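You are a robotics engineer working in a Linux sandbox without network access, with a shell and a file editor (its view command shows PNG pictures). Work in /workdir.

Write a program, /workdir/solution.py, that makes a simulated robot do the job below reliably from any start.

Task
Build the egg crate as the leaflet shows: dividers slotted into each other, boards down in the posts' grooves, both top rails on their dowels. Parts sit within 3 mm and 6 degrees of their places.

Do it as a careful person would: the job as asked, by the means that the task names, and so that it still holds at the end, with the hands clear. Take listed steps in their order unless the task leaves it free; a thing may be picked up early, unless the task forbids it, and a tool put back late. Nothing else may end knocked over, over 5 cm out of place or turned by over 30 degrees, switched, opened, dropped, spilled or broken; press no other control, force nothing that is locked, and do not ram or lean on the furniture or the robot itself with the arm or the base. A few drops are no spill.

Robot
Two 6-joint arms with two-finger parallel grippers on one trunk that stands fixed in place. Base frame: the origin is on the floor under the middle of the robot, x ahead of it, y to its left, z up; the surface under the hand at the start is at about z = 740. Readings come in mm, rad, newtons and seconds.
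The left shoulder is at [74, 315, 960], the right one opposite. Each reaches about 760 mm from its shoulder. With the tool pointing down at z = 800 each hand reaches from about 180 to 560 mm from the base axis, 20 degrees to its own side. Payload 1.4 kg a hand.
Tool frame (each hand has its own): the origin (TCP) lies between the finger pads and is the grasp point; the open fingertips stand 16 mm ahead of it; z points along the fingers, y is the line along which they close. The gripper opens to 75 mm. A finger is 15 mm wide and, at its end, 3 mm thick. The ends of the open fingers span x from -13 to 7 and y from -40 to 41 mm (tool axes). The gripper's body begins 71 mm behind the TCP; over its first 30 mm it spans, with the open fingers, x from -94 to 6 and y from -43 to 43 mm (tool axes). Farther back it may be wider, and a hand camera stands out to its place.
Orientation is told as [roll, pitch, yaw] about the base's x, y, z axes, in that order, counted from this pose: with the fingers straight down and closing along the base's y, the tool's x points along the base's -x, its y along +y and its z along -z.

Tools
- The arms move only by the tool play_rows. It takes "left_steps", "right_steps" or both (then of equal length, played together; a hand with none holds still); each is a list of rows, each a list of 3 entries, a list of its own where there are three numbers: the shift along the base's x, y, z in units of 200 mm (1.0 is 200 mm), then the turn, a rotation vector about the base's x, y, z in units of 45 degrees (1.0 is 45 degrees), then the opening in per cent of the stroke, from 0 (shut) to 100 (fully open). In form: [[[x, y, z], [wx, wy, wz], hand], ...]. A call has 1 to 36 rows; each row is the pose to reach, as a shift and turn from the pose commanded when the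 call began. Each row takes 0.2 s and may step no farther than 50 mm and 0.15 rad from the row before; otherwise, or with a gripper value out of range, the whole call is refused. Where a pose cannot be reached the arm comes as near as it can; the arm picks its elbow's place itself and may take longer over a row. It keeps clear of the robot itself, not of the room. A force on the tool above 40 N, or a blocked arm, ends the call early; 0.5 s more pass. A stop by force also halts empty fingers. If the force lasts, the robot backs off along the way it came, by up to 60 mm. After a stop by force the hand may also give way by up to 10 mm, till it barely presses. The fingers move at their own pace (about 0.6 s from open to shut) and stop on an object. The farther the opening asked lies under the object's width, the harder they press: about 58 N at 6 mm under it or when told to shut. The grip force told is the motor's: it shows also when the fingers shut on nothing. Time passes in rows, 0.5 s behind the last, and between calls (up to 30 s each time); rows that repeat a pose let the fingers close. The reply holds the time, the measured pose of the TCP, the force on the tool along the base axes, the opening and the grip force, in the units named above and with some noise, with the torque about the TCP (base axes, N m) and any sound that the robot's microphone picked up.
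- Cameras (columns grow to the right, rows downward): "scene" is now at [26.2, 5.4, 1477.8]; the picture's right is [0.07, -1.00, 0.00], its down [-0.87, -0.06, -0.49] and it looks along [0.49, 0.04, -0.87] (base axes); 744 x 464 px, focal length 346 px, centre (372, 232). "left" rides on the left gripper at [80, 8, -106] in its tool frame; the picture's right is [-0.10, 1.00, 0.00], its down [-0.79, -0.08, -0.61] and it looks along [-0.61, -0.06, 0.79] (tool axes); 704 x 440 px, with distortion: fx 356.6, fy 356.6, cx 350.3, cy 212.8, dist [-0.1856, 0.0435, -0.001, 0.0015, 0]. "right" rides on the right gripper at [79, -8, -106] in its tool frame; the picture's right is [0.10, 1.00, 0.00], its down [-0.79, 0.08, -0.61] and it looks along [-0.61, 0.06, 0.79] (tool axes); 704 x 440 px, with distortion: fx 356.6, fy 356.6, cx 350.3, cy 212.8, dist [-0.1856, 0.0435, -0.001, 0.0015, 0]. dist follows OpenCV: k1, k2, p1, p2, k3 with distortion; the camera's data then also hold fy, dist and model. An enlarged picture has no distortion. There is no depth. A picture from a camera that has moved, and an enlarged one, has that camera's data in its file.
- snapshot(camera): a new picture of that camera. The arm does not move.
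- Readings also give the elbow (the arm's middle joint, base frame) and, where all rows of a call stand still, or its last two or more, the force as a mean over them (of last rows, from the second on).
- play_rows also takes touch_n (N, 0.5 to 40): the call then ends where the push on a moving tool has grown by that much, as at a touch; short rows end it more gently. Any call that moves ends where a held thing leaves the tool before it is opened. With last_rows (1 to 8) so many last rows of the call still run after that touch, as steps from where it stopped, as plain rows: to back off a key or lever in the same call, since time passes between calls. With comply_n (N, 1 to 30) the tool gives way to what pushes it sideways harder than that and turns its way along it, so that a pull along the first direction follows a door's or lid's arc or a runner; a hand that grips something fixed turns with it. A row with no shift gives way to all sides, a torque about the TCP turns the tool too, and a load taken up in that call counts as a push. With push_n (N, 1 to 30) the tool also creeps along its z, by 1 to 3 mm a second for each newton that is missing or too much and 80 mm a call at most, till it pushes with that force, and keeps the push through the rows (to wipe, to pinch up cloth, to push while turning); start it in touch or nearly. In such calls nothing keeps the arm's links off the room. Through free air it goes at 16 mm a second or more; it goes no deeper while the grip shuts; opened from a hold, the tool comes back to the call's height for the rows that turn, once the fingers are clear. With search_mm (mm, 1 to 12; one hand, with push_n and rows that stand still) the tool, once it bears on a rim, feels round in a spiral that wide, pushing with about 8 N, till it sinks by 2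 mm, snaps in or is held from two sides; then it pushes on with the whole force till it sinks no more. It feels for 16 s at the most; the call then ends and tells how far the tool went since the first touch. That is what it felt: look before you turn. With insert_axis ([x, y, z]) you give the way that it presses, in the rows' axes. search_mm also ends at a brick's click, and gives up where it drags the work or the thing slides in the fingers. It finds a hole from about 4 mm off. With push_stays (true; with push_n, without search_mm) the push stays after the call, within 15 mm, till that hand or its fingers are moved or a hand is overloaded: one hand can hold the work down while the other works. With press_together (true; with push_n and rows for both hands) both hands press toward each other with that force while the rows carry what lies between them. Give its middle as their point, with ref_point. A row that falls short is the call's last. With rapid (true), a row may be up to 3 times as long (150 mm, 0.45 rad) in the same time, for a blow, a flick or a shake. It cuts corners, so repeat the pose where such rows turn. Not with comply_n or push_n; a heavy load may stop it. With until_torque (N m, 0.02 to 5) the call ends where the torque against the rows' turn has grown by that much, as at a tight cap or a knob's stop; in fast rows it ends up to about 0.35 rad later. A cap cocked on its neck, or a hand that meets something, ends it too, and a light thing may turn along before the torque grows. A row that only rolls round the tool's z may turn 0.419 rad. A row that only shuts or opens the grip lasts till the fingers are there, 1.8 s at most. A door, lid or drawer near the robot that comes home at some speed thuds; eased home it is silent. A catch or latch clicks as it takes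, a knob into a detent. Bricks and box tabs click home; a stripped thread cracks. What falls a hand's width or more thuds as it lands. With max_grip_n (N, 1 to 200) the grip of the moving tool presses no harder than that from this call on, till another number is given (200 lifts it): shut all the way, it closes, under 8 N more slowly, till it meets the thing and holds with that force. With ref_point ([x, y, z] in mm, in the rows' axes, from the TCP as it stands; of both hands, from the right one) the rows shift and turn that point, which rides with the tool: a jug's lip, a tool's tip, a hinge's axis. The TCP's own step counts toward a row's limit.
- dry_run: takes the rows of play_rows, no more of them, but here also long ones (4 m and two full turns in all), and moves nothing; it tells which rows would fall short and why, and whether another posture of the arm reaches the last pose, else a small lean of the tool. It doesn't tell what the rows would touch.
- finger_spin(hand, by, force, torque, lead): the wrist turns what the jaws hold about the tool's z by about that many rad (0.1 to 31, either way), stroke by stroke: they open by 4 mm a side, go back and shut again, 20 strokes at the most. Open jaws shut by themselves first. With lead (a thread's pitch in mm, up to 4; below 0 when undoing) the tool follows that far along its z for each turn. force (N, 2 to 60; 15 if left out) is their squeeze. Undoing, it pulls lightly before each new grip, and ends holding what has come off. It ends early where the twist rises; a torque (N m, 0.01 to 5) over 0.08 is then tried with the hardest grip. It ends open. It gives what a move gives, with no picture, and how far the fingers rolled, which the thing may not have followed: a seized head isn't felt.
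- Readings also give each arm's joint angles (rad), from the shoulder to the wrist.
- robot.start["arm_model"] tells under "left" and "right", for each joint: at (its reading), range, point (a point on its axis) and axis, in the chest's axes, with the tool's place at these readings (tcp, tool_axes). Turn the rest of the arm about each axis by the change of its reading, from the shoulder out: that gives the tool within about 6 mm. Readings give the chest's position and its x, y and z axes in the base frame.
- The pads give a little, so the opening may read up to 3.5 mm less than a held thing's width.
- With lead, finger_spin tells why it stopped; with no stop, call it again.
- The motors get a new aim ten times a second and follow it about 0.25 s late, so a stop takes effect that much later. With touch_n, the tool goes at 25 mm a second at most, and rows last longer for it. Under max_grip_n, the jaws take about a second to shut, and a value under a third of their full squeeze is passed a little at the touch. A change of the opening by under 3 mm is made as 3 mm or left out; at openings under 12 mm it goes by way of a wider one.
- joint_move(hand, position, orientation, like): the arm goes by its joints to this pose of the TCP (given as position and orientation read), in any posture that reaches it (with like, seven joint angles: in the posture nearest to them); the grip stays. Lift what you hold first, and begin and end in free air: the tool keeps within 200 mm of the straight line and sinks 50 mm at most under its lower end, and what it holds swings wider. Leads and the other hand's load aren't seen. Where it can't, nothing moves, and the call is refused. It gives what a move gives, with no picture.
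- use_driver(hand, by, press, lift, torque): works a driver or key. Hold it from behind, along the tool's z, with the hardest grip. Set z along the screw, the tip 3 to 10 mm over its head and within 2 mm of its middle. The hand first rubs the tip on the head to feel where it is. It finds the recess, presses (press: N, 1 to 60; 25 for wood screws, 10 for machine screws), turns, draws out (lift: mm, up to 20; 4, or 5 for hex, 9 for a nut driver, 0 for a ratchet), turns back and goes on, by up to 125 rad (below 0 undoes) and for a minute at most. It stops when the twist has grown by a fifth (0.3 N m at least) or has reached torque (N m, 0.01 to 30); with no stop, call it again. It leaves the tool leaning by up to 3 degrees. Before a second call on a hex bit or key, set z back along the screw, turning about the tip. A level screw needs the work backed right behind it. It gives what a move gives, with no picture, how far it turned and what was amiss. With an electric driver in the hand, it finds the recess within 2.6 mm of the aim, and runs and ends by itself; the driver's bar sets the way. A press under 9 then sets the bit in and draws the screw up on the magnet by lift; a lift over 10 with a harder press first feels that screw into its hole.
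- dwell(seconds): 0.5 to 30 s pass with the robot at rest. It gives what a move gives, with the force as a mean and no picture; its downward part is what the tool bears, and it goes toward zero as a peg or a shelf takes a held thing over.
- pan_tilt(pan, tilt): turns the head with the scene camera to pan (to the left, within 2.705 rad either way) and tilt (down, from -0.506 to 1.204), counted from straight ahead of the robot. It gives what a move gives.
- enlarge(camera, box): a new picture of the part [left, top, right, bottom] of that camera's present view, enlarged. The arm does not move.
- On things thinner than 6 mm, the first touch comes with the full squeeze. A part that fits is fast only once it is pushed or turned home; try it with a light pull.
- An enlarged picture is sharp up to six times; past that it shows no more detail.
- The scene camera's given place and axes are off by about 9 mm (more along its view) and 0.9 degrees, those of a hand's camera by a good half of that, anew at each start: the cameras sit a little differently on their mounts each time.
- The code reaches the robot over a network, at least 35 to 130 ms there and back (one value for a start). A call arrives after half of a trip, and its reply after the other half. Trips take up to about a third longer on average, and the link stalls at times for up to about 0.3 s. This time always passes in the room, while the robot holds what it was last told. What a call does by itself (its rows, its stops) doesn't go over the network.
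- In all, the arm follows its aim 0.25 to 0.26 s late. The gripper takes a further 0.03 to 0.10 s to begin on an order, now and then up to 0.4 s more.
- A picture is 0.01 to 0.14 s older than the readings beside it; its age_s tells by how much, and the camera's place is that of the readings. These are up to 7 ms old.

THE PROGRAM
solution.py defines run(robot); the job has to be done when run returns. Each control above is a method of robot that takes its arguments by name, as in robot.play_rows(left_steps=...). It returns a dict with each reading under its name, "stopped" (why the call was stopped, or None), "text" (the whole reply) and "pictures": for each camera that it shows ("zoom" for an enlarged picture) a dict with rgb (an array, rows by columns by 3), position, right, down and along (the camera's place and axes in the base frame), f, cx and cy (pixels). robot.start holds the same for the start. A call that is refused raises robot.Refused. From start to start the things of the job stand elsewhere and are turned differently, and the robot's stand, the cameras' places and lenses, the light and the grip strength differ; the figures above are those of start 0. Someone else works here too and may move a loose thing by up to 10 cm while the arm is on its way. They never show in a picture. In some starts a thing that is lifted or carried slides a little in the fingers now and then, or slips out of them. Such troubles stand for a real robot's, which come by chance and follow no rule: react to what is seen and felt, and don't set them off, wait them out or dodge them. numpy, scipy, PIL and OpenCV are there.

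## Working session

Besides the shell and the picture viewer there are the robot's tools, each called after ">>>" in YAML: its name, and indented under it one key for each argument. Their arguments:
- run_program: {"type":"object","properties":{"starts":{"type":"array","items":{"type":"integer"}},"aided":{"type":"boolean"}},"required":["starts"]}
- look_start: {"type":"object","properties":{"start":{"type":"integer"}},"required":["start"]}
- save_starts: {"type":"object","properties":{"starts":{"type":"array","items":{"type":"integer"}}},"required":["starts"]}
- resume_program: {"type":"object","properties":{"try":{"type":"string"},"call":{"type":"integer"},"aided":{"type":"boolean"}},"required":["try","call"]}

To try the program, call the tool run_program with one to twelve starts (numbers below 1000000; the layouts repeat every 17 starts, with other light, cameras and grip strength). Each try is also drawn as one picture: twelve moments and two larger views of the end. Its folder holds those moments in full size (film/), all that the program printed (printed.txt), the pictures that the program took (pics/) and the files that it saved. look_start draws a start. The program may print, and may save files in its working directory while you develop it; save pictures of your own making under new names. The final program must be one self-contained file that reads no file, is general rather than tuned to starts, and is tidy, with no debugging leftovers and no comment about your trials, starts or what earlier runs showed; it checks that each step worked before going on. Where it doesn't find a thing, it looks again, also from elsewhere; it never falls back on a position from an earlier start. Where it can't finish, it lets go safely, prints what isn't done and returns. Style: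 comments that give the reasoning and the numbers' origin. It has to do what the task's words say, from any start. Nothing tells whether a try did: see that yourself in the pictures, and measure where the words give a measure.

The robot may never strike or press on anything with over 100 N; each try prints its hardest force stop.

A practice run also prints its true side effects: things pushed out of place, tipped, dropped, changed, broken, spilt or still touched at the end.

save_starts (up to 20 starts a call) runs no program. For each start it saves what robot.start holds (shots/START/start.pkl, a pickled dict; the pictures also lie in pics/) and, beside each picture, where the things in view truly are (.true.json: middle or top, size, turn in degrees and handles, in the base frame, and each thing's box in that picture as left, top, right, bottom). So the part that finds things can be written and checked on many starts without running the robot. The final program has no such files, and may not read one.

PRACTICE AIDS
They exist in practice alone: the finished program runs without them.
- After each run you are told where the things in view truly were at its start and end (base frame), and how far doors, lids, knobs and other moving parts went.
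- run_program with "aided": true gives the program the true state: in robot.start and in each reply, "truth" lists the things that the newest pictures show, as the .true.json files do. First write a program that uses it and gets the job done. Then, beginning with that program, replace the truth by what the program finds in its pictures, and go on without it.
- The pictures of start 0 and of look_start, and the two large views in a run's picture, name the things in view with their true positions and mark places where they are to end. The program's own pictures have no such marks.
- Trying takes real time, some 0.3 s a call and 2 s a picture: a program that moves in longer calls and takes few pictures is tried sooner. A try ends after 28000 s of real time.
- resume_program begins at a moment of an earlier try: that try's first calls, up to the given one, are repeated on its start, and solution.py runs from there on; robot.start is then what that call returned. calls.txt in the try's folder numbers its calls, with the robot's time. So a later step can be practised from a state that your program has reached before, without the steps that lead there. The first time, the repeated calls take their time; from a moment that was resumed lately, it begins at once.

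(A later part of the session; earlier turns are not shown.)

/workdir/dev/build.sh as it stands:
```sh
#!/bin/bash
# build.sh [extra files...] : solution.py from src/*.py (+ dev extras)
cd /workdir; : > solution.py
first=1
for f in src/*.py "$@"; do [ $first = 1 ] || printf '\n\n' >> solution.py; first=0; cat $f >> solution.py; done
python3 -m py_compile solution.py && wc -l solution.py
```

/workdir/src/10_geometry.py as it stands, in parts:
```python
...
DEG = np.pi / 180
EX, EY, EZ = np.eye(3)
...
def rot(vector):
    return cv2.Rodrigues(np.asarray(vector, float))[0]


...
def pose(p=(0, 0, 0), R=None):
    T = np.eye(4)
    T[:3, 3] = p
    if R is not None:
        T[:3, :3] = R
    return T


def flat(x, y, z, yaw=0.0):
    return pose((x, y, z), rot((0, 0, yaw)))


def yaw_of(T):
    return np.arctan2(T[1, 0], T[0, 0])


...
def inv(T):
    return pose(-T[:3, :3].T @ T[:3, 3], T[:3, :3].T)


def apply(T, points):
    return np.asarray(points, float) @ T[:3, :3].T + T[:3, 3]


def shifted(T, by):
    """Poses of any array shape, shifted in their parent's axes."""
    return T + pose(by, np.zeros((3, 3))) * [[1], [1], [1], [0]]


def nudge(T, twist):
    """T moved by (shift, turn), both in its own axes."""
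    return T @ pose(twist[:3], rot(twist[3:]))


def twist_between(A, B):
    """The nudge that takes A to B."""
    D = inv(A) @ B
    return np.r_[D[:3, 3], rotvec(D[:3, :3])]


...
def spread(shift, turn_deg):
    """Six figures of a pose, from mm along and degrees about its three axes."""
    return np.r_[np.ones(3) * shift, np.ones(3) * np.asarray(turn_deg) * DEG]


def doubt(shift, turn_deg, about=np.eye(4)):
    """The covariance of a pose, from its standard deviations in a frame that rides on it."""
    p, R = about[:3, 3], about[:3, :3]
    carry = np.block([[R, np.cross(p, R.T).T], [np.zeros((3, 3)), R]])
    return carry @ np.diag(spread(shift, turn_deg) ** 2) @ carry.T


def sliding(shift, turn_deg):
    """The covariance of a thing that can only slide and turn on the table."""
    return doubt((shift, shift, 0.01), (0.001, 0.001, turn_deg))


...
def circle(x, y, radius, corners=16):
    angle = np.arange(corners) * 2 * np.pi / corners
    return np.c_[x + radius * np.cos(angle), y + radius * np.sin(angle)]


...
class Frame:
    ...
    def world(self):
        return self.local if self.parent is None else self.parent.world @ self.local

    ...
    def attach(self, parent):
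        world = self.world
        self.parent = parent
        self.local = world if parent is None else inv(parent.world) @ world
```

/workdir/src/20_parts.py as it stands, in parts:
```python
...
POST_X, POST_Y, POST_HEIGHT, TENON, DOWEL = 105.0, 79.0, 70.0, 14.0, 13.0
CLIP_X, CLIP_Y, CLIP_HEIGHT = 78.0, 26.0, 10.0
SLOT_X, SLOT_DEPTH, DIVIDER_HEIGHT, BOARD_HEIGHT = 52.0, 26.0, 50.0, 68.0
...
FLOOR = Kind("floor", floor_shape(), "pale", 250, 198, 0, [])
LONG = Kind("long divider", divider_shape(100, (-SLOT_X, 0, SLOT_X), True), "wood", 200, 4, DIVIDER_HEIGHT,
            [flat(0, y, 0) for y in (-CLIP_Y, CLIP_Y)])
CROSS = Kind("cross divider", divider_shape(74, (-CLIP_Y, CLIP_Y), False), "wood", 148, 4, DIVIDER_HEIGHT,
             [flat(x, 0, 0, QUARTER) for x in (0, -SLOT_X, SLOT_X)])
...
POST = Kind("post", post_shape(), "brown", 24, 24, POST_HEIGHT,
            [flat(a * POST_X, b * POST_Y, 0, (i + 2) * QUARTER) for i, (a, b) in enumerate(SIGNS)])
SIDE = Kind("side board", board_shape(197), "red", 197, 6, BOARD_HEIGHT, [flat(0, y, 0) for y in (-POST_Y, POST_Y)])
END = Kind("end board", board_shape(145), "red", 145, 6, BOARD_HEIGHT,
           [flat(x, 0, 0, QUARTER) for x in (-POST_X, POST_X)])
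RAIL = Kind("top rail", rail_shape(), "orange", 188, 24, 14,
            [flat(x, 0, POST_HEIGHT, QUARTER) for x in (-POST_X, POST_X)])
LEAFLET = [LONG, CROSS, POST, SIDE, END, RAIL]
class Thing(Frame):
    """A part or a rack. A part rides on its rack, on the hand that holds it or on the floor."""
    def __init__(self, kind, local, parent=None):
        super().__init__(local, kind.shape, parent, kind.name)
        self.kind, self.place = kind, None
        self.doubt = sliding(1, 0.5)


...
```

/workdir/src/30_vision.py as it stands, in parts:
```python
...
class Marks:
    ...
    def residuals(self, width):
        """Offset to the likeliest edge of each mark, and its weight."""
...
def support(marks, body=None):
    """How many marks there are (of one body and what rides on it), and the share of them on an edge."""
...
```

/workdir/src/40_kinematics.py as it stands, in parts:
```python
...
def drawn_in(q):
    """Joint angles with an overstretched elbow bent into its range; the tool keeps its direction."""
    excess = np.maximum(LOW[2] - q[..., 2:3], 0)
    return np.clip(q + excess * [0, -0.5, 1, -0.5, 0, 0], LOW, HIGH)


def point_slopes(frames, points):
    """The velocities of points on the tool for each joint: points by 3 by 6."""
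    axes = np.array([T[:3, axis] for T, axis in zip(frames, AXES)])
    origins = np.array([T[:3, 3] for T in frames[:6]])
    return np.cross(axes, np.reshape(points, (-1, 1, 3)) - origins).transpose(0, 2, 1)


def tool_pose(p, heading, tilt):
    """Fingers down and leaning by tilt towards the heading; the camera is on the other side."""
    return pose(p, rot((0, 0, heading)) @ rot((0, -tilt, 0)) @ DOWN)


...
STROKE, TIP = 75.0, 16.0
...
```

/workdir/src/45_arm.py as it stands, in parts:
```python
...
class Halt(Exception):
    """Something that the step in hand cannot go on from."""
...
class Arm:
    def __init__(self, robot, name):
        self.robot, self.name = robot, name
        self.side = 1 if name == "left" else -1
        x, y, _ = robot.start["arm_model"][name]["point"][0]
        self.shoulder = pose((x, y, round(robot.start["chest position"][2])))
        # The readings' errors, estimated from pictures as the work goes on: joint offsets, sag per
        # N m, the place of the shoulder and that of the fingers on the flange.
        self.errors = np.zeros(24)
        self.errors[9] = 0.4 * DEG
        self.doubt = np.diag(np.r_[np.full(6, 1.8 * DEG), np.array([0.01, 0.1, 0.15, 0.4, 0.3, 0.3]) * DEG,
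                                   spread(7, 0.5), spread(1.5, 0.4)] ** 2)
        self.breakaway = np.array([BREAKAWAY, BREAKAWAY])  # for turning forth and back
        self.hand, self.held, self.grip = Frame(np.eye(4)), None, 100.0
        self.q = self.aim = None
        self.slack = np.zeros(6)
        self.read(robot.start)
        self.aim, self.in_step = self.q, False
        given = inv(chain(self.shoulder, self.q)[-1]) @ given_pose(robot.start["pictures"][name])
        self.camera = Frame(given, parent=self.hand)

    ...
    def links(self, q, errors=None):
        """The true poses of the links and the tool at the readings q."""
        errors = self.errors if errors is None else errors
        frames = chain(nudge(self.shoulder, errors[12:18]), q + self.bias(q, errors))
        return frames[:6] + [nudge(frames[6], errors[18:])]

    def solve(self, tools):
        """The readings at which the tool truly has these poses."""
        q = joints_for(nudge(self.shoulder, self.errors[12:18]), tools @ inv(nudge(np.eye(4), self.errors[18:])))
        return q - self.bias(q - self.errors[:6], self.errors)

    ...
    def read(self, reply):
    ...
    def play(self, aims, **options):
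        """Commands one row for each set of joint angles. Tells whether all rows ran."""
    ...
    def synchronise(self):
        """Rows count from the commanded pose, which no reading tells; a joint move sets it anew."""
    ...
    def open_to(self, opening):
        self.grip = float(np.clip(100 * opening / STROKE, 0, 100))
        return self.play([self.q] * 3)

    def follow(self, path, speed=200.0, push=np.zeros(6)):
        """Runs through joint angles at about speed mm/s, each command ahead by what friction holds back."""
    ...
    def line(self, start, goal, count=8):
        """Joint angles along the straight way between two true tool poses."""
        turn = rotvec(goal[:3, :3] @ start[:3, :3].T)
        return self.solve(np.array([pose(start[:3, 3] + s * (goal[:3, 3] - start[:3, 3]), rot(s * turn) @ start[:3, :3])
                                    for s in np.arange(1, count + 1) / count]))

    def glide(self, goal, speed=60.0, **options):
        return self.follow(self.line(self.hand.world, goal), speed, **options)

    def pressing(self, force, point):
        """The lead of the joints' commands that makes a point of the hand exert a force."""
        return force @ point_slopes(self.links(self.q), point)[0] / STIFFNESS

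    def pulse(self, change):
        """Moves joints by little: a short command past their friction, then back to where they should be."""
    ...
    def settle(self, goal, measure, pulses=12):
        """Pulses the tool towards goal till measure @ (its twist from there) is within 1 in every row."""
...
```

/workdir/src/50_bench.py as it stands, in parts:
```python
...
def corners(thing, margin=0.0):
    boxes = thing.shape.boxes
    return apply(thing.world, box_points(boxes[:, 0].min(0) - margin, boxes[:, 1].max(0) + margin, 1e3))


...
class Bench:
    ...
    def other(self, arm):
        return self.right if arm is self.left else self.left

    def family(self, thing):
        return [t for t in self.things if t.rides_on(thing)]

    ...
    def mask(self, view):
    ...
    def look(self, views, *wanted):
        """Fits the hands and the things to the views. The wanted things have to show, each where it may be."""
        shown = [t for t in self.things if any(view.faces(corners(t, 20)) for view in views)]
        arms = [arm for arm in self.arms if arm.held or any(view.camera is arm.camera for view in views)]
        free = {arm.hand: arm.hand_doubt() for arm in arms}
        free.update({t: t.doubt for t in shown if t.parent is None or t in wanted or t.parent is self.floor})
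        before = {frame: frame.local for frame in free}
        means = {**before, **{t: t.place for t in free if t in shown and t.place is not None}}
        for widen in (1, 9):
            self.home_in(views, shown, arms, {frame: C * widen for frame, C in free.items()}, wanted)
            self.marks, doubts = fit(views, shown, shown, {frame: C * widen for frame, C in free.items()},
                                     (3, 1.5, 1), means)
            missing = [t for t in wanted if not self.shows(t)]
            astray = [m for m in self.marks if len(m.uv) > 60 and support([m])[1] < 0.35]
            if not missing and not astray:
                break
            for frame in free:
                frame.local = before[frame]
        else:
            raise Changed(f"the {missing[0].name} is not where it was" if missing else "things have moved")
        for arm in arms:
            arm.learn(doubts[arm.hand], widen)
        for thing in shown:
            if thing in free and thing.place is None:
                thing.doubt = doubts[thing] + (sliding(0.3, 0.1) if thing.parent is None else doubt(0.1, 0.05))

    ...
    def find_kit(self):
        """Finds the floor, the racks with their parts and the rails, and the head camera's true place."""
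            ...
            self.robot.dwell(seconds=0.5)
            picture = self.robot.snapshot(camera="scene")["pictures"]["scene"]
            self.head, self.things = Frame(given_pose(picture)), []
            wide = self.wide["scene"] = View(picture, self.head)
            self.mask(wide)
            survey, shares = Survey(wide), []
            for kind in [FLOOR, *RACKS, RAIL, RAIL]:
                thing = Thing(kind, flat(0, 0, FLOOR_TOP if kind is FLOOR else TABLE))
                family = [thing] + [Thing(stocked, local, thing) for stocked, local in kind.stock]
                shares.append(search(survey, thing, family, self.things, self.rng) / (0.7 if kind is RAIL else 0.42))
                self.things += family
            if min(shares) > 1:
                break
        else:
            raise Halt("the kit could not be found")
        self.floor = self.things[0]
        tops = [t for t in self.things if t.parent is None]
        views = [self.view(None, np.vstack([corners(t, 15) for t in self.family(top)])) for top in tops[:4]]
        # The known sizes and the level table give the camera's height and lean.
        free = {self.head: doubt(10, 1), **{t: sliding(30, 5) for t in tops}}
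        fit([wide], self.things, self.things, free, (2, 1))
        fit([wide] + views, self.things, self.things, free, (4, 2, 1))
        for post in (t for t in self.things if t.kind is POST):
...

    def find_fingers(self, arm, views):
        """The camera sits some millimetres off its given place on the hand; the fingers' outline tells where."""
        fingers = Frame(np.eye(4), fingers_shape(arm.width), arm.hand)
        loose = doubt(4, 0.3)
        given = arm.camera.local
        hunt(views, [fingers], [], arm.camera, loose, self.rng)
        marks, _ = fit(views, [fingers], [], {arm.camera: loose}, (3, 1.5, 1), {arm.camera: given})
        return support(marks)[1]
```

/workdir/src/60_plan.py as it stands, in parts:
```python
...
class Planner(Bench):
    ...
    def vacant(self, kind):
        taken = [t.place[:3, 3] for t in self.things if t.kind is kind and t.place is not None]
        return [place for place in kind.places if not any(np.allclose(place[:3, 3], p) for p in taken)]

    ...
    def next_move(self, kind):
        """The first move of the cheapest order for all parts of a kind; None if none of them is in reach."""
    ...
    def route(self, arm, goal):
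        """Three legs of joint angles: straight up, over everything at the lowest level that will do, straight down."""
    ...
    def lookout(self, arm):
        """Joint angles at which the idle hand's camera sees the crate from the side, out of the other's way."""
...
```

```bash
cd /workdir && export OMP_NUM_THREADS=1 OPENBLAS_NUM_THREADS=1; (python3 dev/t17.py 1 2 3 4 5 6 7 8 > /tmp/a.txt 2>&1 &  python3 dev/t17.py 9 10 11 12 13 14 16 > /tmp/b.txt 2>&1; wait); cat /tmp/a.txt /tmp/b.txt
```

```text
1
  slide floor (464,64,-176) left:13 w14 c0.0 (400,100,149)
  t 1.4 | long l0.3 l0.3 | cros r0.3 r0.3 r0.3 | post l1.0 l0.8 l0.8 l0.8 | side l0.3 l0.3 | end  r1.6 r0.5   !! the left arm has no free way [-64.33  56.06 -24.28  44.64  -6.44  24.91]
   !! the left arm has no free way [-30.02   8.11  28.65  53.23 -15.    89.98]
 | top  r0.5 l0.1 t 10.3
2
  aside left (360,76,69) (440,570,-59)
  slide floor (577,64,3) left:13 w14 c0.0 (480,40,-14)
  t 2.9 | long l0.3 l0.3 | cros r0.5 r0.3 r0.8 | post l1.3 l0.5 l0.5 l1.0 | side l0.4 l0.4 | end  r0.3 r1.6 | top  l0.0 r1.6 t 10.5
3
  aside right (303,-23,79) (400,-480,14)
  slide floor (529,49,-85) left:13 w14 c0.0 (420,20,-45)
  t 3.9 | long l0.3 l0.3 | cros r0.1 r0.1 r0.1 | post l0.5 l0.3 l0.3 l0.5 | side l0.3 l0.3 | end  r0.1 r0.5 | top  r0.1 r0.1 t 11.6
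4
  slide floor (451,-65,9) left:13 w14 c0.0 (360,-20,0)
  t 1.7 | long l0.3 l0.3 | cros r0.1 r0.1 r0.1 | post l0.0 l0.1 l0.8 l0.3 | side l0.6 l0.3 | end  r0.0 r0.3 | top  r0.0 r0.1 t 10.7
5
  aside left (332,22,-58) (480,510,0)
  slide floor (555,32,174) left:13 w14 c0.0 (380,60,180)
  t 3.0 | long l0.3 l0.3 | cros r0.1 r0.3 r0.1 | post l0.3 l0.8 l0.1 l0.0 | side l0.3 l0.3 | end  r0.8 r1.8 | top  l0.1 r0.0 t 11.8
6
  aside left (323,104,80) (380,600,-149)
  aside right (404,-181,-111) (420,-480,180)
  slide floor (525,60,-86) left:13 w14 c0.0 (400,40,-75)
  t 6.4 | long l0.3 l0.3  slide long stand (602,-201,-73) right:13 w21.4 c0.9 (462,-241,-73)
 | cros r0.1 r0.3 r0.1 | post l0.5 l0.0 l0.0 l0.1 | side l0.3 l0.4 | end  r0.5 r0.0 | top  l0.0 r0.0 t 14.8
7
  stays
  t 1.1 | long l0.3 l0.3 | cros r0.1 r0.1 r0.1 | post l0.0 l0.3 l0.0 l0.0 | side l0.3 l0.4 | end  r0.8 r0.0 | top  r0.5 r0.3 t 10.9
8
  aside right (540,-132,3) (520,-510,-14)
  slide floor (493,45,11) left:13 w14 c0.0 (400,20,-15)
  t 4.4 | long l0.3 l0.3 | cros r0.1 r0.1 r0.1 | post l0.1 l0.0 l0.0 l0.5 | side l0.4 l0.3 | end  r1.8 r0.5 | top  r0.0 r0.3 t 13.4
9
  aside left (336,115,-85) (360,600,0)
  aside right (458,-44,-14) (380,-420,14)
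  slide floor (536,161,-176) left:13 w14 c0.0 (360,40,-180)
  t 6.5 | long l0.3 l0.3 | cros r0.1 r0.1 r0.1 | post l0.1 l0.3 l0.1 l0.0 | side l0.3 l0.3 | end  r0.5 r0.0 | top  l0.1 r0.0 t 15.0
10
  aside right (369,-175,-88) (380,-450,-149)
  slide floor (534,45,96) left:13 w14 c0.0 (420,20,135)
  t 3.8 | long l0.3 l0.3 | cros r0.1 r0.1 r0.1 | post l0.5 l1.0 l0.8 l0.5 | side l0.3 l0.3 | end  r2.3 r0.1 | top  r0.1 r0.1 t 11.6
11
  aside right (280,-71,-81) (400,-480,150)
  slide floor (487,-45,37) right:13 w14 c0.0 (380,-20,90)
  t 3.3 | long l0.3 l0.3 | cros r0.1 r0.1 r0.5 | post l0.0 l0.0 l1.0 l0.0 | side l0.6 l0.3  aside right (353,-343,166) (320,-300,-90)
  aside right (400,-480,150) (500,-510,-149)
  slide long stand (591,-317,-71) right:13 w21.4 c0.5 (471,-377,-71)
 | end  r3.0 r0.3 | top  r0.0 r0.1 t 14.3
12
  slide floor (512,48,159) left:13 w14 c0.0 (420,40,150)
  t 1.5 | long l0.3 l0.3 | cros r0.1 r0.3 r0.1 | post l0.5 l1.0 l0.8 l0.3 | side l0.3 l0.3  aside right (373,-227,-99) (400,-540,180)
  slide long stand (524,-192,-78) right:13 w21.4 c0.0 (464,-232,-78)
 | end  r0.1 r0.5 | top  r0.3 r0.0 t 13.2
13
  aside right (373,-225,-89) (420,-480,14)
  slide floor (467,25,94) left:13 w14 c0.0 (440,40,135)
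  t 4.5 | long l0.3 l0.3 | cros r0.3 r0.3 r0.3 | post l0.3 l0.8 l0.5 l0.3 | side l0.4 l0.3 | end  r0.3 r2.0 | top  r0.3 r5.6 t 12.5
14
  slide floor (475,48,32) left:13 w14 c0.0 (380,20,-30)
  t 2.2 | long l0.3 l0.3 | cros r0.1 r0.3 r0.1 | post l0.3 l0.1 l0.1 l0.3 | side l0.3 l0.3  aside right (412,-323,99) (420,-450,180)
  slide long stand (572,-204,-85) right:13 w21.4 c0.5 (452,-244,-85)
 | end  r0.0 r0.1 | top  r0.0 r0.1 t 13.8
16
  slide floor (531,50,138) left:13 w14 c0.0 (400,80,180)
  t 1.3 | long l0.3 l0.3 | cros r0.3 r0.5 r0.1 | post l1.0 l0.3 l0.8 l0.5 | side l0.3 l0.3 | end  r1.6 r0.3   !! the left arm has no free way [-64.    61.11 -31.06  34.54 -14.46  27.73]
   !! the left arm has no free way [-21.25  46.62 -27.15  59.17 -26.86  66.03]
 | top  l0.5 r0.0 t 10.3
```

```bash
cd /workdir && cat > src/70_job.py <<'E'
# ----------------------------------------------------------------------------
# The job
# ----------------------------------------------------------------------------
# Half the distance between the two points at which a part meets its guides, and what it meets there.
SPAN = {LONG: CLIP_X, CROSS: CLIP_Y, POST: 7, SIDE: SIDE.half, END: END.half, RAIL: POST_Y}
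MATES = {LONG: FLOOR, CROSS: LONG, POST: FLOOR, SIDE: POST, END: POST, RAIL: POST}
# How far a part may sit off its place within its play: mm along, degrees about its axes.
PLAYS = {LONG: ((1.5, 0.3, 0.1), (2.5, 0.1, 0.2)), CROSS: ((0.7, 0.7, 0.15), (1, 0.15, 0.8)),
         POST: ((0.3, 0.3, 0.15), (0.6, 0.6, 2)), SIDE: ((0.5, 0.4, 0.15), (0.6, 0.1, 0.2)),
         END: ((0.5, 0.4, 0.15), (0.6, 0.1, 0.2)), RAIL: ((0.5, 0.5, 0.15), (0.5, 0.15, 0.3))}
HOVER = 3.5  # above a rim while lining up: the pulses scatter by about 1.5 mm in height


def gates(kind):
    """The poses, counted from its place, at which a part passes a rim on its way down."""
    if kind in (SIDE, END):
        # The grooves leave 0.5 mm at either end and have no chamfer that way. So one corner goes in
        # first, well inside its groove, and then lies against the post while the other follows.
        dip = rot(EY * 5.0 / kind.half)
        return [pose((-1.8, 0, POST_HEIGHT + 5), dip), pose((0.9, 0, POST_HEIGHT - 5), dip)]
    # Two dividers meet once at their edges and once more where the edges reach the slots' ends.
    return [pose(EZ * ENTRY[kind])] + [pose(EZ * (DIVIDER_HEIGHT - SLOT_DEPTH))] * (kind is CROSS)


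def gauge(frame, points, shift, turn_deg, drift=np.zeros(3)):
    """For Arm.settle: the errors of points and of the turn of a frame on the tool, in its axes and in tolerances.

    drift is the way that the points will go per mm of height, which is then no error."""
    R = frame[:3, :3]
    ways = (np.eye(3) - np.outer(drift * (1, 1, 0), EZ)) @ R.T / np.array(shift)[:, None]
    rows = [np.c_[ways, np.cross(point, ways)] for point in apply(frame, points)]
    return np.vstack(rows + [np.c_[np.zeros((3, 3)), R.T / np.array(turn_deg)[:, None] / DEG]])


class Job(Planner):
    # -- getting about
    def travel(self, arm, goal):
        if not arm.in_step:
            arm.synchronise()
        for leg in self.route(arm, drawn_in(goal)):
            if not arm.follow(leg):
                raise Halt(f"the {arm.name} arm met something on its way")

    def rest_angles(self, arm):
        """Out to the side, where the arm hides nothing from the head."""
        return arm.solve(tool_pose((230, 520 * arm.side, 950), 50 * DEG * arm.side, 0))

    def park(self, arm):
        if np.abs(arm.q - self.rest_angles(arm)).max() > 6 * DEG:
            self.travel(arm, self.rest_angles(arm))

    def watch(self, arm):
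        goal = self.lookout(arm)
        if np.abs(arm.q - goal).max() > 6 * DEG:
            self.travel(arm, goal)
            self.look([self.view(arm), self.view(None, corners(self.floor))], self.floor)

    def prepare(self):
        for arm in self.arms:
            arm.synchronise()
            arm.follow([self.rest_angles(arm)])
        self.find_kit()
        for arm in self.arms:
            # Three unlike poses, high enough for the first 30 mm of error, bring that down to a few.
            for x, y, z, heading, tilt in ((280, 220, 960, -20, 0), (380, 400, 950, -75, 5), (370, 130, 930, 20, 12)):
                self.travel(arm, arm.solve(tool_pose((x, y * arm.side, z), heading * arm.side * DEG, tilt * DEG)))
                view = self.view(arm)
                if z == 960:
                    self.find_fingers(arm, view)
                self.look([view])
            self.park(arm)

    def study(self, arm, thing, *more, aside=False):
        """Looks at a thing from a hand and, enlarged, from the head and perhaps from the other hand."""
        points = np.vstack([corners(t, 20) for t in (thing, thing.parent or thing, *more) if t.shape])
        views = [self.view(arm), self.view(None, points)]
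        if aside:
            views.append(self.view(self.other(arm), points))
        self.look(views, thing, *more)

    # -- taking hold and letting go
    def grip(self, arm, thing, grasp):
        grasps = GRASPS[thing.kind]
        width, take = grasps.width[grasp], grasps.take[grasp]
        measure = gauge(np.eye(4), [(0, 0, TIP / 2)], (2, 0.8, 1.2), (1.2, 2, 1))

        def target(back):
            return thing.world @ take @ pose(-EZ * back)

        arm.open_to(width + 2 * MARGIN)
        self.travel(arm, arm.solve(target(grasps.depth + 22)))
        self.study(arm, thing)
        for back in (grasps.depth + 5, 0):
            arm.glide(target(back))
            arm.settle(target(back), measure / 2, 4)
            self.study(arm, thing)
        if arm.settle(target(0), measure, 6) > 4:
            raise Halt(f"the fingers did not get round the {thing.name}")
        arm.open_to(0)
        # The pads give by up to 3.5 mm.
        if not max(width - 4.5, 1) < arm.width < width + 2:
            raise Halt(f"the fingers closed to {arm.width:.1f} mm on the {thing.name}")

    def pick(self, move):
        arm, part, grasps = move.arm, move.part, GRASPS[move.part.kind]
        self.grip(arm, part, move.grasp)
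        # The pads square the part up; within their plane it stays as it was, and may slide later.
        hold = grasps.hold[move.grasp]
        offset = twist_between(np.eye(4), inv(arm.hand.world) @ part.world @ grasps.take[move.grasp])
        part.parent, part.place, arm.held = arm.hand, None, part
        part.local = nudge(np.eye(4), offset * (1, 0, 1, 0, 1, 0)) @ inv(hold)
        part.doubt = doubt((2, 0.5, 2), (0.4, 2, 0.4), hold)
        part.wander = doubt((2, 0.05, 2), (0.05, 2, 0.05), hold)
        for _ in range(2):
            arm.follow(drawn_in(arm.line(arm.hand.world, shifted(arm.hand.world, EZ * 12))), 40)
        self.study(arm, part)

    def let_go(self, arm, depth):
        arm.open_to(arm.width + 1 + 2 * MARGIN)
        arm.held = None
        arm.follow(drawn_in(arm.line(arm.hand.world, arm.hand.world @ pose(-EZ * (depth + 20)))), 60)

    # -- putting a part in
    def seat(self, kind, place):
        """A place in the room, shifted and turned with the parts that guide the way into it."""
        T = self.floor.world @ place
        mates = [t for t in self.things if t.kind is MATES[kind] and t.place is not None]
        if not mates:
            return T
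        offsets = []
        for end in (-SPAN[kind], SPAN[kind]):
            point = apply(place, (end, 0, SLOT_DEPTH if kind is CROSS else ENTRY[kind]))
            mate = min(mates, key=lambda t: np.linalg.norm(t.place[:2, 3] - point[:2]))
            offsets.append((apply(mate.local @ inv(mate.place), point) - point) @ place[:3, :3])
        x, y, _ = np.mean(offsets, 0)
        return T @ flat(x, y, 0, (offsets[1][1] - offsets[0][1]) / (2 * SPAN[kind]))

    def heights(self, part, goal):
        """How far the two guided points of a part are above where a pose has them."""
        ends = np.outer((-1, 1), EX * SPAN[part.kind])
        return (apply(part.world, ends) - apply(goal, ends))[:, 2]

    def line_up(self, arm, part, place, gate):
        """Settles just above a rim, so that the shoulder's pitch alone will take the part through it.

        Joints break free at different moments, so a straight start strays by more than the chamfers take."""
        kind = part.kind
        ends = np.outer((-1, 1), EX * SPAN[kind]) - EZ * TENON * (kind is POST)
        # Only the boards' grooves and the long dividers' clips leave the length free at first.
        shift = (1.0 if kind is LONG else 0.45, 0.5, 1.3)
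        for attempt in range(5):
            self.study(arm, part, self.floor, aside=True)
            goal = self.seat(kind, place) @ gate
            q = arm.solve(shifted(goal, -EZ * 0.7) @ inv(part.local))
            swing = point_slopes(arm.links(q), goal[:3, 3])[0, :, 1]
            above = arm.links(q + np.eye(6)[1] * (HOVER + 0.7) / swing[2])[-1]
            measure = gauge(part.local, ends, shift, (1.2, 1.5, 1.2), goal[:3, :3].T @ swing / swing[2])
            miss = twist_between(above, arm.hand.world)
            if np.abs(measure @ miss).max() < 1.15 + 0.1 * attempt:
                break
            if np.linalg.norm(miss[:3]) > 5:
                arm.glide(shifted(above, EZ * 1.5), 40)
            arm.settle(above, measure)
        return swing

    def lower(self, arm, part, goal, force=4.0):
        """Takes the held part down to a pose in short steps, pushing where its guides hold it back."""
        for _ in range(8):
            start = self.heights(part, goal).mean()
            if start < 2:
                break
            step = shifted(goal, EZ * max(start - 16, 0) * (start > 20))
            arm.glide(step @ inv(part.local), 40)
            if self.heights(part, step).mean() > 3:
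                arm.glide(step @ inv(part.local), 40, push=arm.pressing(-EZ * force, part.world[:3, 3]))
                arm.play([arm.q])
            if start - self.heights(part, goal).mean() < 1:
                break

    def pass_gate(self, arm, part, place, gate):
        for _ in range(4):
            swing = self.line_up(arm, part, place, gate)
            goal = self.seat(part.kind, place) @ gate
            for _ in range(3):
                left = self.heights(part, goal).mean() + 3
                if left > 1:
                    arm.pulse(-np.eye(6)[1] * left / swing[2])
            self.lower(arm, part, shifted(goal, -EZ * 6))
            self.study(arm, part, self.floor, aside=True)
            if self.heights(part, goal).max() < -2:
                return
            arm.glide(shifted(goal, EZ * 5) @ inv(part.local), 40)
        raise Halt(f"the {part.name} does not go in")

    def insert(self, arm, part, place):
        kind, depth = part.kind, GRASPS[part.kind].depth
        rims = gates(kind)
        self.travel(arm, arm.solve(shifted(self.seat(kind, place) @ rims[0], EZ * 16) @ inv(part.local)))
        for gate in rims:
            if gate is not rims[0] and kind is CROSS:
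                self.lower(arm, part, shifted(self.seat(kind, place) @ gate, EZ * (HOVER + 1)))
            self.pass_gate(arm, part, place, gate)
        goal = self.floor.world @ place
        if kind in (LONG, CROSS):
            self.lower(arm, part, shifted(goal, EZ * 3))
            for _ in range(3):
                self.study(arm, part, self.floor, aside=True)
                goal = self.floor.world @ place
                above = shifted(goal, EZ * 2.5) @ inv(part.local)
                measure = gauge(part.local, [(0, 0, 0)], (0.4, 0.8, 2), (1, 0.7, 0.8))
                if np.abs(measure @ twist_between(above, arm.hand.world)).max() < 1.2:
                    break
                arm.settle(above, measure, 6)
        for force in (3, 6, 10):
            self.lower(arm, part, goal, force)
            arm.play([arm.q + arm.pressing(-EZ * (force + 4), part.world[:3, 3])] * 2 + [arm.q])
            self.study(arm, part, self.floor, aside=True)
            goal = self.floor.world @ place
            if self.heights(part, goal).mean() < 1.2:
                break
        else:
            raise Halt(f"the {part.name} does not go home")
        part.attach(self.floor)
        part.place, part.doubt = place, doubt(*PLAYS[kind])
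        self.let_go(arm, depth)
        self.study(arm, part, self.floor, aside=True)

    def build(self):
        for kind in LEAFLET:
            while self.vacant(kind):
                move = self.next_move(kind)
                if move is None:
                    raise Halt(f"no {kind.name} is in reach")
                self.watch(self.other(move.arm))
                self.pick(move)
                self.insert(move.arm, move.part, move.place)


def run(robot):
    job = Job(robot)
    try:
        job.prepare()
        job.build()
        for arm in job.arms:
            job.park(arm)
    except Halt as why:
        print("Stopped:", why)
E
python3 - <<'E'
p='/workdir/src/50_bench.py'; s=open(p).read()
s=s.replace('''                thing.doubt = doubts[thing] + (sliding(0.3, 0.1) if thing.parent is None else doubt(0.1, 0.05))''','''                thing.doubt = doubts[thing] + thing.wander''')
s=s.replace('''    def find_fingers(self, arm, views):
        """The camera sits some millimetres off its given place on the hand; the fingers' outline tells where."""
''','''    def find_fingers(self, arm, view):
        """The camera sits some millimetres off its given place on the hand; the fingers' outline tells where."""
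        views, view.blind = [view], None
''').replace('''{arm.camera: given})
        return support(marks)[1]''','''{arm.camera: given})
        self.mask(view)
        return support(marks)[1]''')
s=s.replace('''                family = [thing] + [Thing(stocked, local, thing) for stocked, local in kind.stock]
''','''                family = [thing] + [Thing(stocked, local, thing) for stocked, local in kind.stock]
                for part in family[1:]:
                    # A post has little play in its block; a board can slide and lean in its ribs.
                    part.doubt = doubt((0.5, 0.5, 0.1), (0.5, 0.5, 2)) if part.kind is POST else doubt(
                        (2, 0.4, 0.1), (2, 0.1, 0.3))
                    part.wander = part.doubt / 4
''')
open(p,'w').write(s)
p='/workdir/src/20_parts.py'; s=open(p).read()
s=s.replace("        self.doubt = sliding(1, 0.5)\n","        self.doubt = self.wander = sliding(1.5, 0.5)  # now, and what comes on top by the next look\n")
open(p,'w').write(s)
p='/workdir/src/45_arm.py'; s=open(p).read()
s=s.replace("spread(7, 0.5), spread(1.5, 0.4)","spread((12, 12, 7), 0.5), spread(1.5, 0.4)")
open(p,'w').write(s)
E
cat > dev/hook.py <<'E'
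# ---- development hooks: log file and overlays
import time as _time, traceback as _tb, sys as _sys, pickle as _pickle
np.set_printoptions(precision=2,suppress=True,linewidth=200)
_L=open('log.txt','w'); _S={'n':0,'clock':0,'calls':0,'depth':0,'pulses':0}
def _log(*a):
    print('%4d %6.1f'%(_S['calls'],_S['clock']),' '*_S['depth'],*a,file=_L); _L.flush()
def _f(v): return '['+' '.join('%.1f'%x for x in np.ravel(v))+']'
def _tw(t): return _f(np.r_[t[:3],t[3:]/DEG])
def _draw(view,marks):
    im=np.ascontiguousarray(view.rgb[:,:,::-1]).copy()
    if view.blind is not None:
        b=view.blind>0; im[b]=im[b]*.8+(50,0,0)
    for m in marks:
        if m.view is view:
            for p,w in zip(m.uv,m.residuals(1.)[1]):
                cv2.circle(im,tuple((p*8).round().astype(int)),5,(0,255,0) if w>.15 else (255,0,255),-1,cv2.LINE_AA,3)
    return cv2.copyMakeBorder(im,0,max(0,470-im.shape[0]),0,0,0)[:470]
class _Robot:
    def __init__(s,r): s._r=r
    def __getattr__(s,k):
        v=getattr(s._r,k)
        if k in('start','Refused'): return v
        def f(**kw):
            _S['calls']+=1
            out=v(**kw); _S['clock']=out.get('clock',_S['clock']); _S['last']=out
            if out.get('stopped'): _log('STOPPED',k,out['text'][:300])
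            elif k=='play_rows' and any(w in out['text'] for w in('thud','click','sound','short','hear')): _log('TEXT',out['text'][:300])
            return out
        return f
def _wrap(cls,name,after=None,before=None):
    if not hasattr(cls,name): return
    f=getattr(cls,name)
    def g(self,*a,**k):
        c=before(self,*a,**k) if before else _log(name,*[getattr(x,'name',None) or getattr(getattr(x,'part',0),'name','') for x in a])
        _S['depth']+=1
        try: r=f(self,*a,**k)
        except Exception as e:
            _S['depth']-=1
            if after and name=='look': after(self,c,None,*a,**k)
            _log(name,'RAISED',type(e).__name__,e); raise
        _S['depth']-=1
        if after: after(self,c,r,*a,**k)
        return r
    setattr(cls,name,g)
def _b_look(self,views,*w,**k): return [a.hand.local for a in self.arms],[t.local for t in w],_time.time()
def _a_look(self,c,r,views,*w,**k):
    _S['n']+=1
    s='look#%d %.1fs'%(_S['n'],_time.time()-c[2])+''.join(' %d/%.2f'%support([m]) for m in self.marks)
    for a,T in zip(self.arms,c[0]):
        d=twist_between(T,a.hand.local)
        if np.abs(d).max()>0 and views[0].camera is a.camera: s+=' hand'+_tw(d)
    for t,T in zip(w,c[1]): s+=' %s %d/%.2f'%(t.name[:5],*support(self.marks,t))+(_tw(twist_between(T,t.local)) if t.parent is not None else _f(twist_between(T,t.local)[[0,1,5]]*(1,1,1/DEG)))
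    if w and _S.get('place') is not None and w[0].kind in LEAFLET and len(w)>1: s+=' AT'+_tw(twist_between(self.floor.world@_S['place'],w[0].world))
    _log(s)
    cv2.imwrite('look%03d.jpg'%_S['n'],np.hstack([_draw(v,self.marks) for v in views]),[cv2.IMWRITE_JPEG_QUALITY,88])
_wrap(Bench,'look',_a_look,_b_look)
def _b_ins(self,arm,part,place): _S['place']=place; _log('insert',part.name,_f(place[:2,3]))
_wrap(Job,'insert',None,_b_ins)
for _n in('pick','pass_gate','watch','park','let_go','drag','slide','recover','survey','put_down'): _wrap(Job,_n)
def _a_grip(self,c,r,arm,thing,g,*a,**k): _log('gripped',arm.width,'cost %.1f'%GRASPS[thing.kind].cost[g],'q',_f(arm.q/DEG))
_wrap(Job,'grip',_a_grip)
_wrap(Job,'lower',lambda self,c,r,arm,part,goal,*a,**k:_log('lowered',_f(c),'->',_tw(twist_between(goal,part.world))),lambda self,arm,part,goal,*a,**k:self.heights(part,goal))
def _b_pulse(self,c): _S['pulses']+=1; return self.q
_wrap(Arm,'pulse',lambda self,c,r,ch:_log('swing',_f(ch[1]/DEG*10),_f((self.q-c)/DEG*10)) if _sys._getframe(2).f_code.co_name!='settle' else 0,_b_pulse)
_wrap(Arm,'settle',lambda self,c,r,goal,*a,**k:_log('settle',c[1],_S['pulses']-c[0],'pulses -> %.2f'%r,_tw(twist_between(goal,self.hand.world))),lambda self,goal,*a,**k:(_S['pulses'],_tw(twist_between(goal,self.hand.world))))
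_wrap(Bench,'find_fingers',lambda self,c,r,arm,*a:_log('fingers',r,_tw(twist_between(c,arm.camera.local))),lambda self,arm,*a:arm.camera.local)
def _a_kit(self,c,r,*a):
    _log('kit',[(t.name,_f(np.r_[t.world[:2,3],yaw_of(t.world)/DEG]),'%.2f'%support(self.marks,t)[1]) for t in self.things if t.parent is None])
_wrap(Bench,'find_kit',_a_kit)
_wrap(Job,'prepare',lambda self,c,r:[_log(a.name,'errors',_f(a.errors[:12]/DEG),_tw(a.errors[12:18]),_tw(a.errors[18:])) for a in self.arms])
_run=run
def run(robot):
    t0=_time.time()
    try: _run(_Robot(robot))
    except Exception: _log(_tb.format_exc()); print(_tb.format_exc()[-700:])
    _log('END real %.0f s'%(_time.time()-t0))
E
dev/build.sh dev/hook.py
```

```text
1907 solution.py
```

>>> run_program:
  starts: [15,7]

```text
start 15: the program ran to its end; ended at 357 s after 310 calls; force stops 0; side effects: crate cross0 is still touched; picture: runs/016_start15/film.png
truly, at the start (base frame, mm): egg crate floor middle [304.0, 22.0, 754.0], turned 0.0 degrees; corner post middle [534.0, 347.0, 790.0], turned -163.0 degrees; corner post middle [551.0, 291.0, 790.0], turned 107.0 degrees; corner post middle [568.0, 236.0, 790.0], turned -163.0 degrees; corner post middle [585.0, 180.0, 790.0], turned 107.0 degrees; long divider middle [263.0, 298.0, 773.0], turned -84.0 degrees; long side board middle [339.0, 306.0, 782.0], turned -84.0 degrees; end board middle [514.0, -250.0, 782.0], turned -114.0 degrees; top rail middle [201.0, -326.0, 747.0], turned 88.0 degrees; long divider middle [301.0, 302.0, 773.0], turned -84.0 degrees; long side board middle [377.0, 309.0, 782.0], turned -84.0 degrees; end board middle [548.0, -265.0, 782.0], turned -114.0 degrees; top rail middle [312.0, -320.0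, 747.0], turned 90.0 degrees; cross divider middle [409.0, -204.0, 773.0], turned -114.0 degrees; cross divider middle [444.0, -219.0, 773.0], turned -114.0 degrees; cross divider middle [479.0, -234.0, 773.0], turned -114.0 degrees
truly, at the end (base frame, mm): egg crate floor middle [304.0, 22.0, 754.0], turned 0.0 degrees; corner post middle [534.0, 347.0, 790.0], turned -163.0 degrees; corner post middle [551.0, 291.0, 790.0], turned 107.0 degrees; corner post middle [568.0, 236.0, 790.0], turned -163.0 degrees; corner post middle [585.0, 180.0, 790.0], turned 107.0 degrees; long divider middle [303.0, -8.0, 783.0], turned 0.0 degrees; long side board middle [339.0, 306.0, 782.0], turned -84.0 degrees; top rail middle [201.0, -326.0, 747.0], turned 88.0 degrees; long divider middle [305.0, 48.0, 783.0], turned 0.0 degrees; long side board middle [377.0, 309.0, 782.0], turned -84.0 degrees; end board middle [548.0, -265.0, 782.0], turned -114.0 degrees; top rail middle [312.0, -320.0, 747.0], turned 90.0 degrees; cross divider middle [305.0, 22.0, 807.0], turned -92.0 degrees; short slotted stand middle [320.0, 304.0, 751.0], turned -84.0 degrees; long slotted stand middle [479.0, -234.0, 751.0], turned -114.0 degrees; post block middle [560.0, 263.0, 748.0], turned -73.0 degrees
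Stopped: the cross divider does not go in

start 7: the program ran to its end; ended at 220 s after 197 calls; force stops 0; side effects: crate long1 is still touched; picture: runs/016_start7/film.png
truly, at the start (base frame, mm): egg crate floor middle [373.0, 35.0, 754.0], turned -178.0 degrees; corner post middle [528.0, 408.0, 790.0], turned 154.0 degrees; corner post middle [503.0, 356.0, 790.0], turned 64.0 degrees; corner post middle [477.0, 304.0, 790.0], turned 154.0 degrees; corner post middle [452.0, 251.0, 790.0], turned 64.0 degrees; long divider middle [238.0, 274.0, 773.0], turned -61.0 degrees; long side board middle [305.0, 310.0, 782.0], turned -61.0 degrees; end board middle [490.0, -203.0, 782.0], turned -74.0 degrees; top rail middle [200.0, -284.0, 747.0], turned 76.0 degrees; long divider middle [272.0, 292.0, 773.0], turned -61.0 degrees; long side board middle [338.0, 328.0, 782.0], turned -61.0 degrees; end board middle [526.0, -192.0, 782.0], turned -74.0 degrees; top rail middle [291.0, -192.0, 747.0], turned -95.0 degrees; cross divider middle [380.0, -235.0, 773.0], turned -74.0 degrees; cross divider middle [417.0, -224.0, 773.0], turned -74.0 degrees; cross divider middle [453.0, -213.0, 773.0], turned -74.0 degrees
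truly, at the end (base frame, mm): egg crate floor middle [373.0, 35.0, 754.0], turned -178.0 degrees; corner post middle [477.0, 304.0, 790.0], turned 154.0 degrees; corner post middle [452.0, 251.0, 790.0], turned 64.0 degrees; long divider middle [371.0, 9.0, 783.0], turned 2.0 degrees; long side board middle [305.0, 310.0, 782.0], turned -61.0 degrees; end board middle [490.0, -203.0, 782.0], turned -74.0 degrees; top rail middle [200.0, -284.0, 747.0], turned 76.0 degrees; long divider middle [372.0, 61.0, 783.0], turned 2.0 degrees; long side board middle [338.0, 328.0, 782.0], turned -61.0 degrees; end board middle [526.0, -192.0, 782.0], turned -74.0 degrees; top rail middle [291.0, -192.0, 747.0], turned -95.0 degrees; cross divider middle [380.0, -235.0, 773.0], turned -74.0 degrees; cross divider middle [417.0, -224.0, 773.0], turned -74.0 degrees; cross divider middle [453.0, -213.0, 773.0], turned -74.0 degrees; short slotted stand middle [288.0, 301.0, 751.0], turned -61.0 degrees; long slotted stand middle [453.0, -213.0, 751.0], turned -74.0 degrees
Stopped: the long divider does not go home
```

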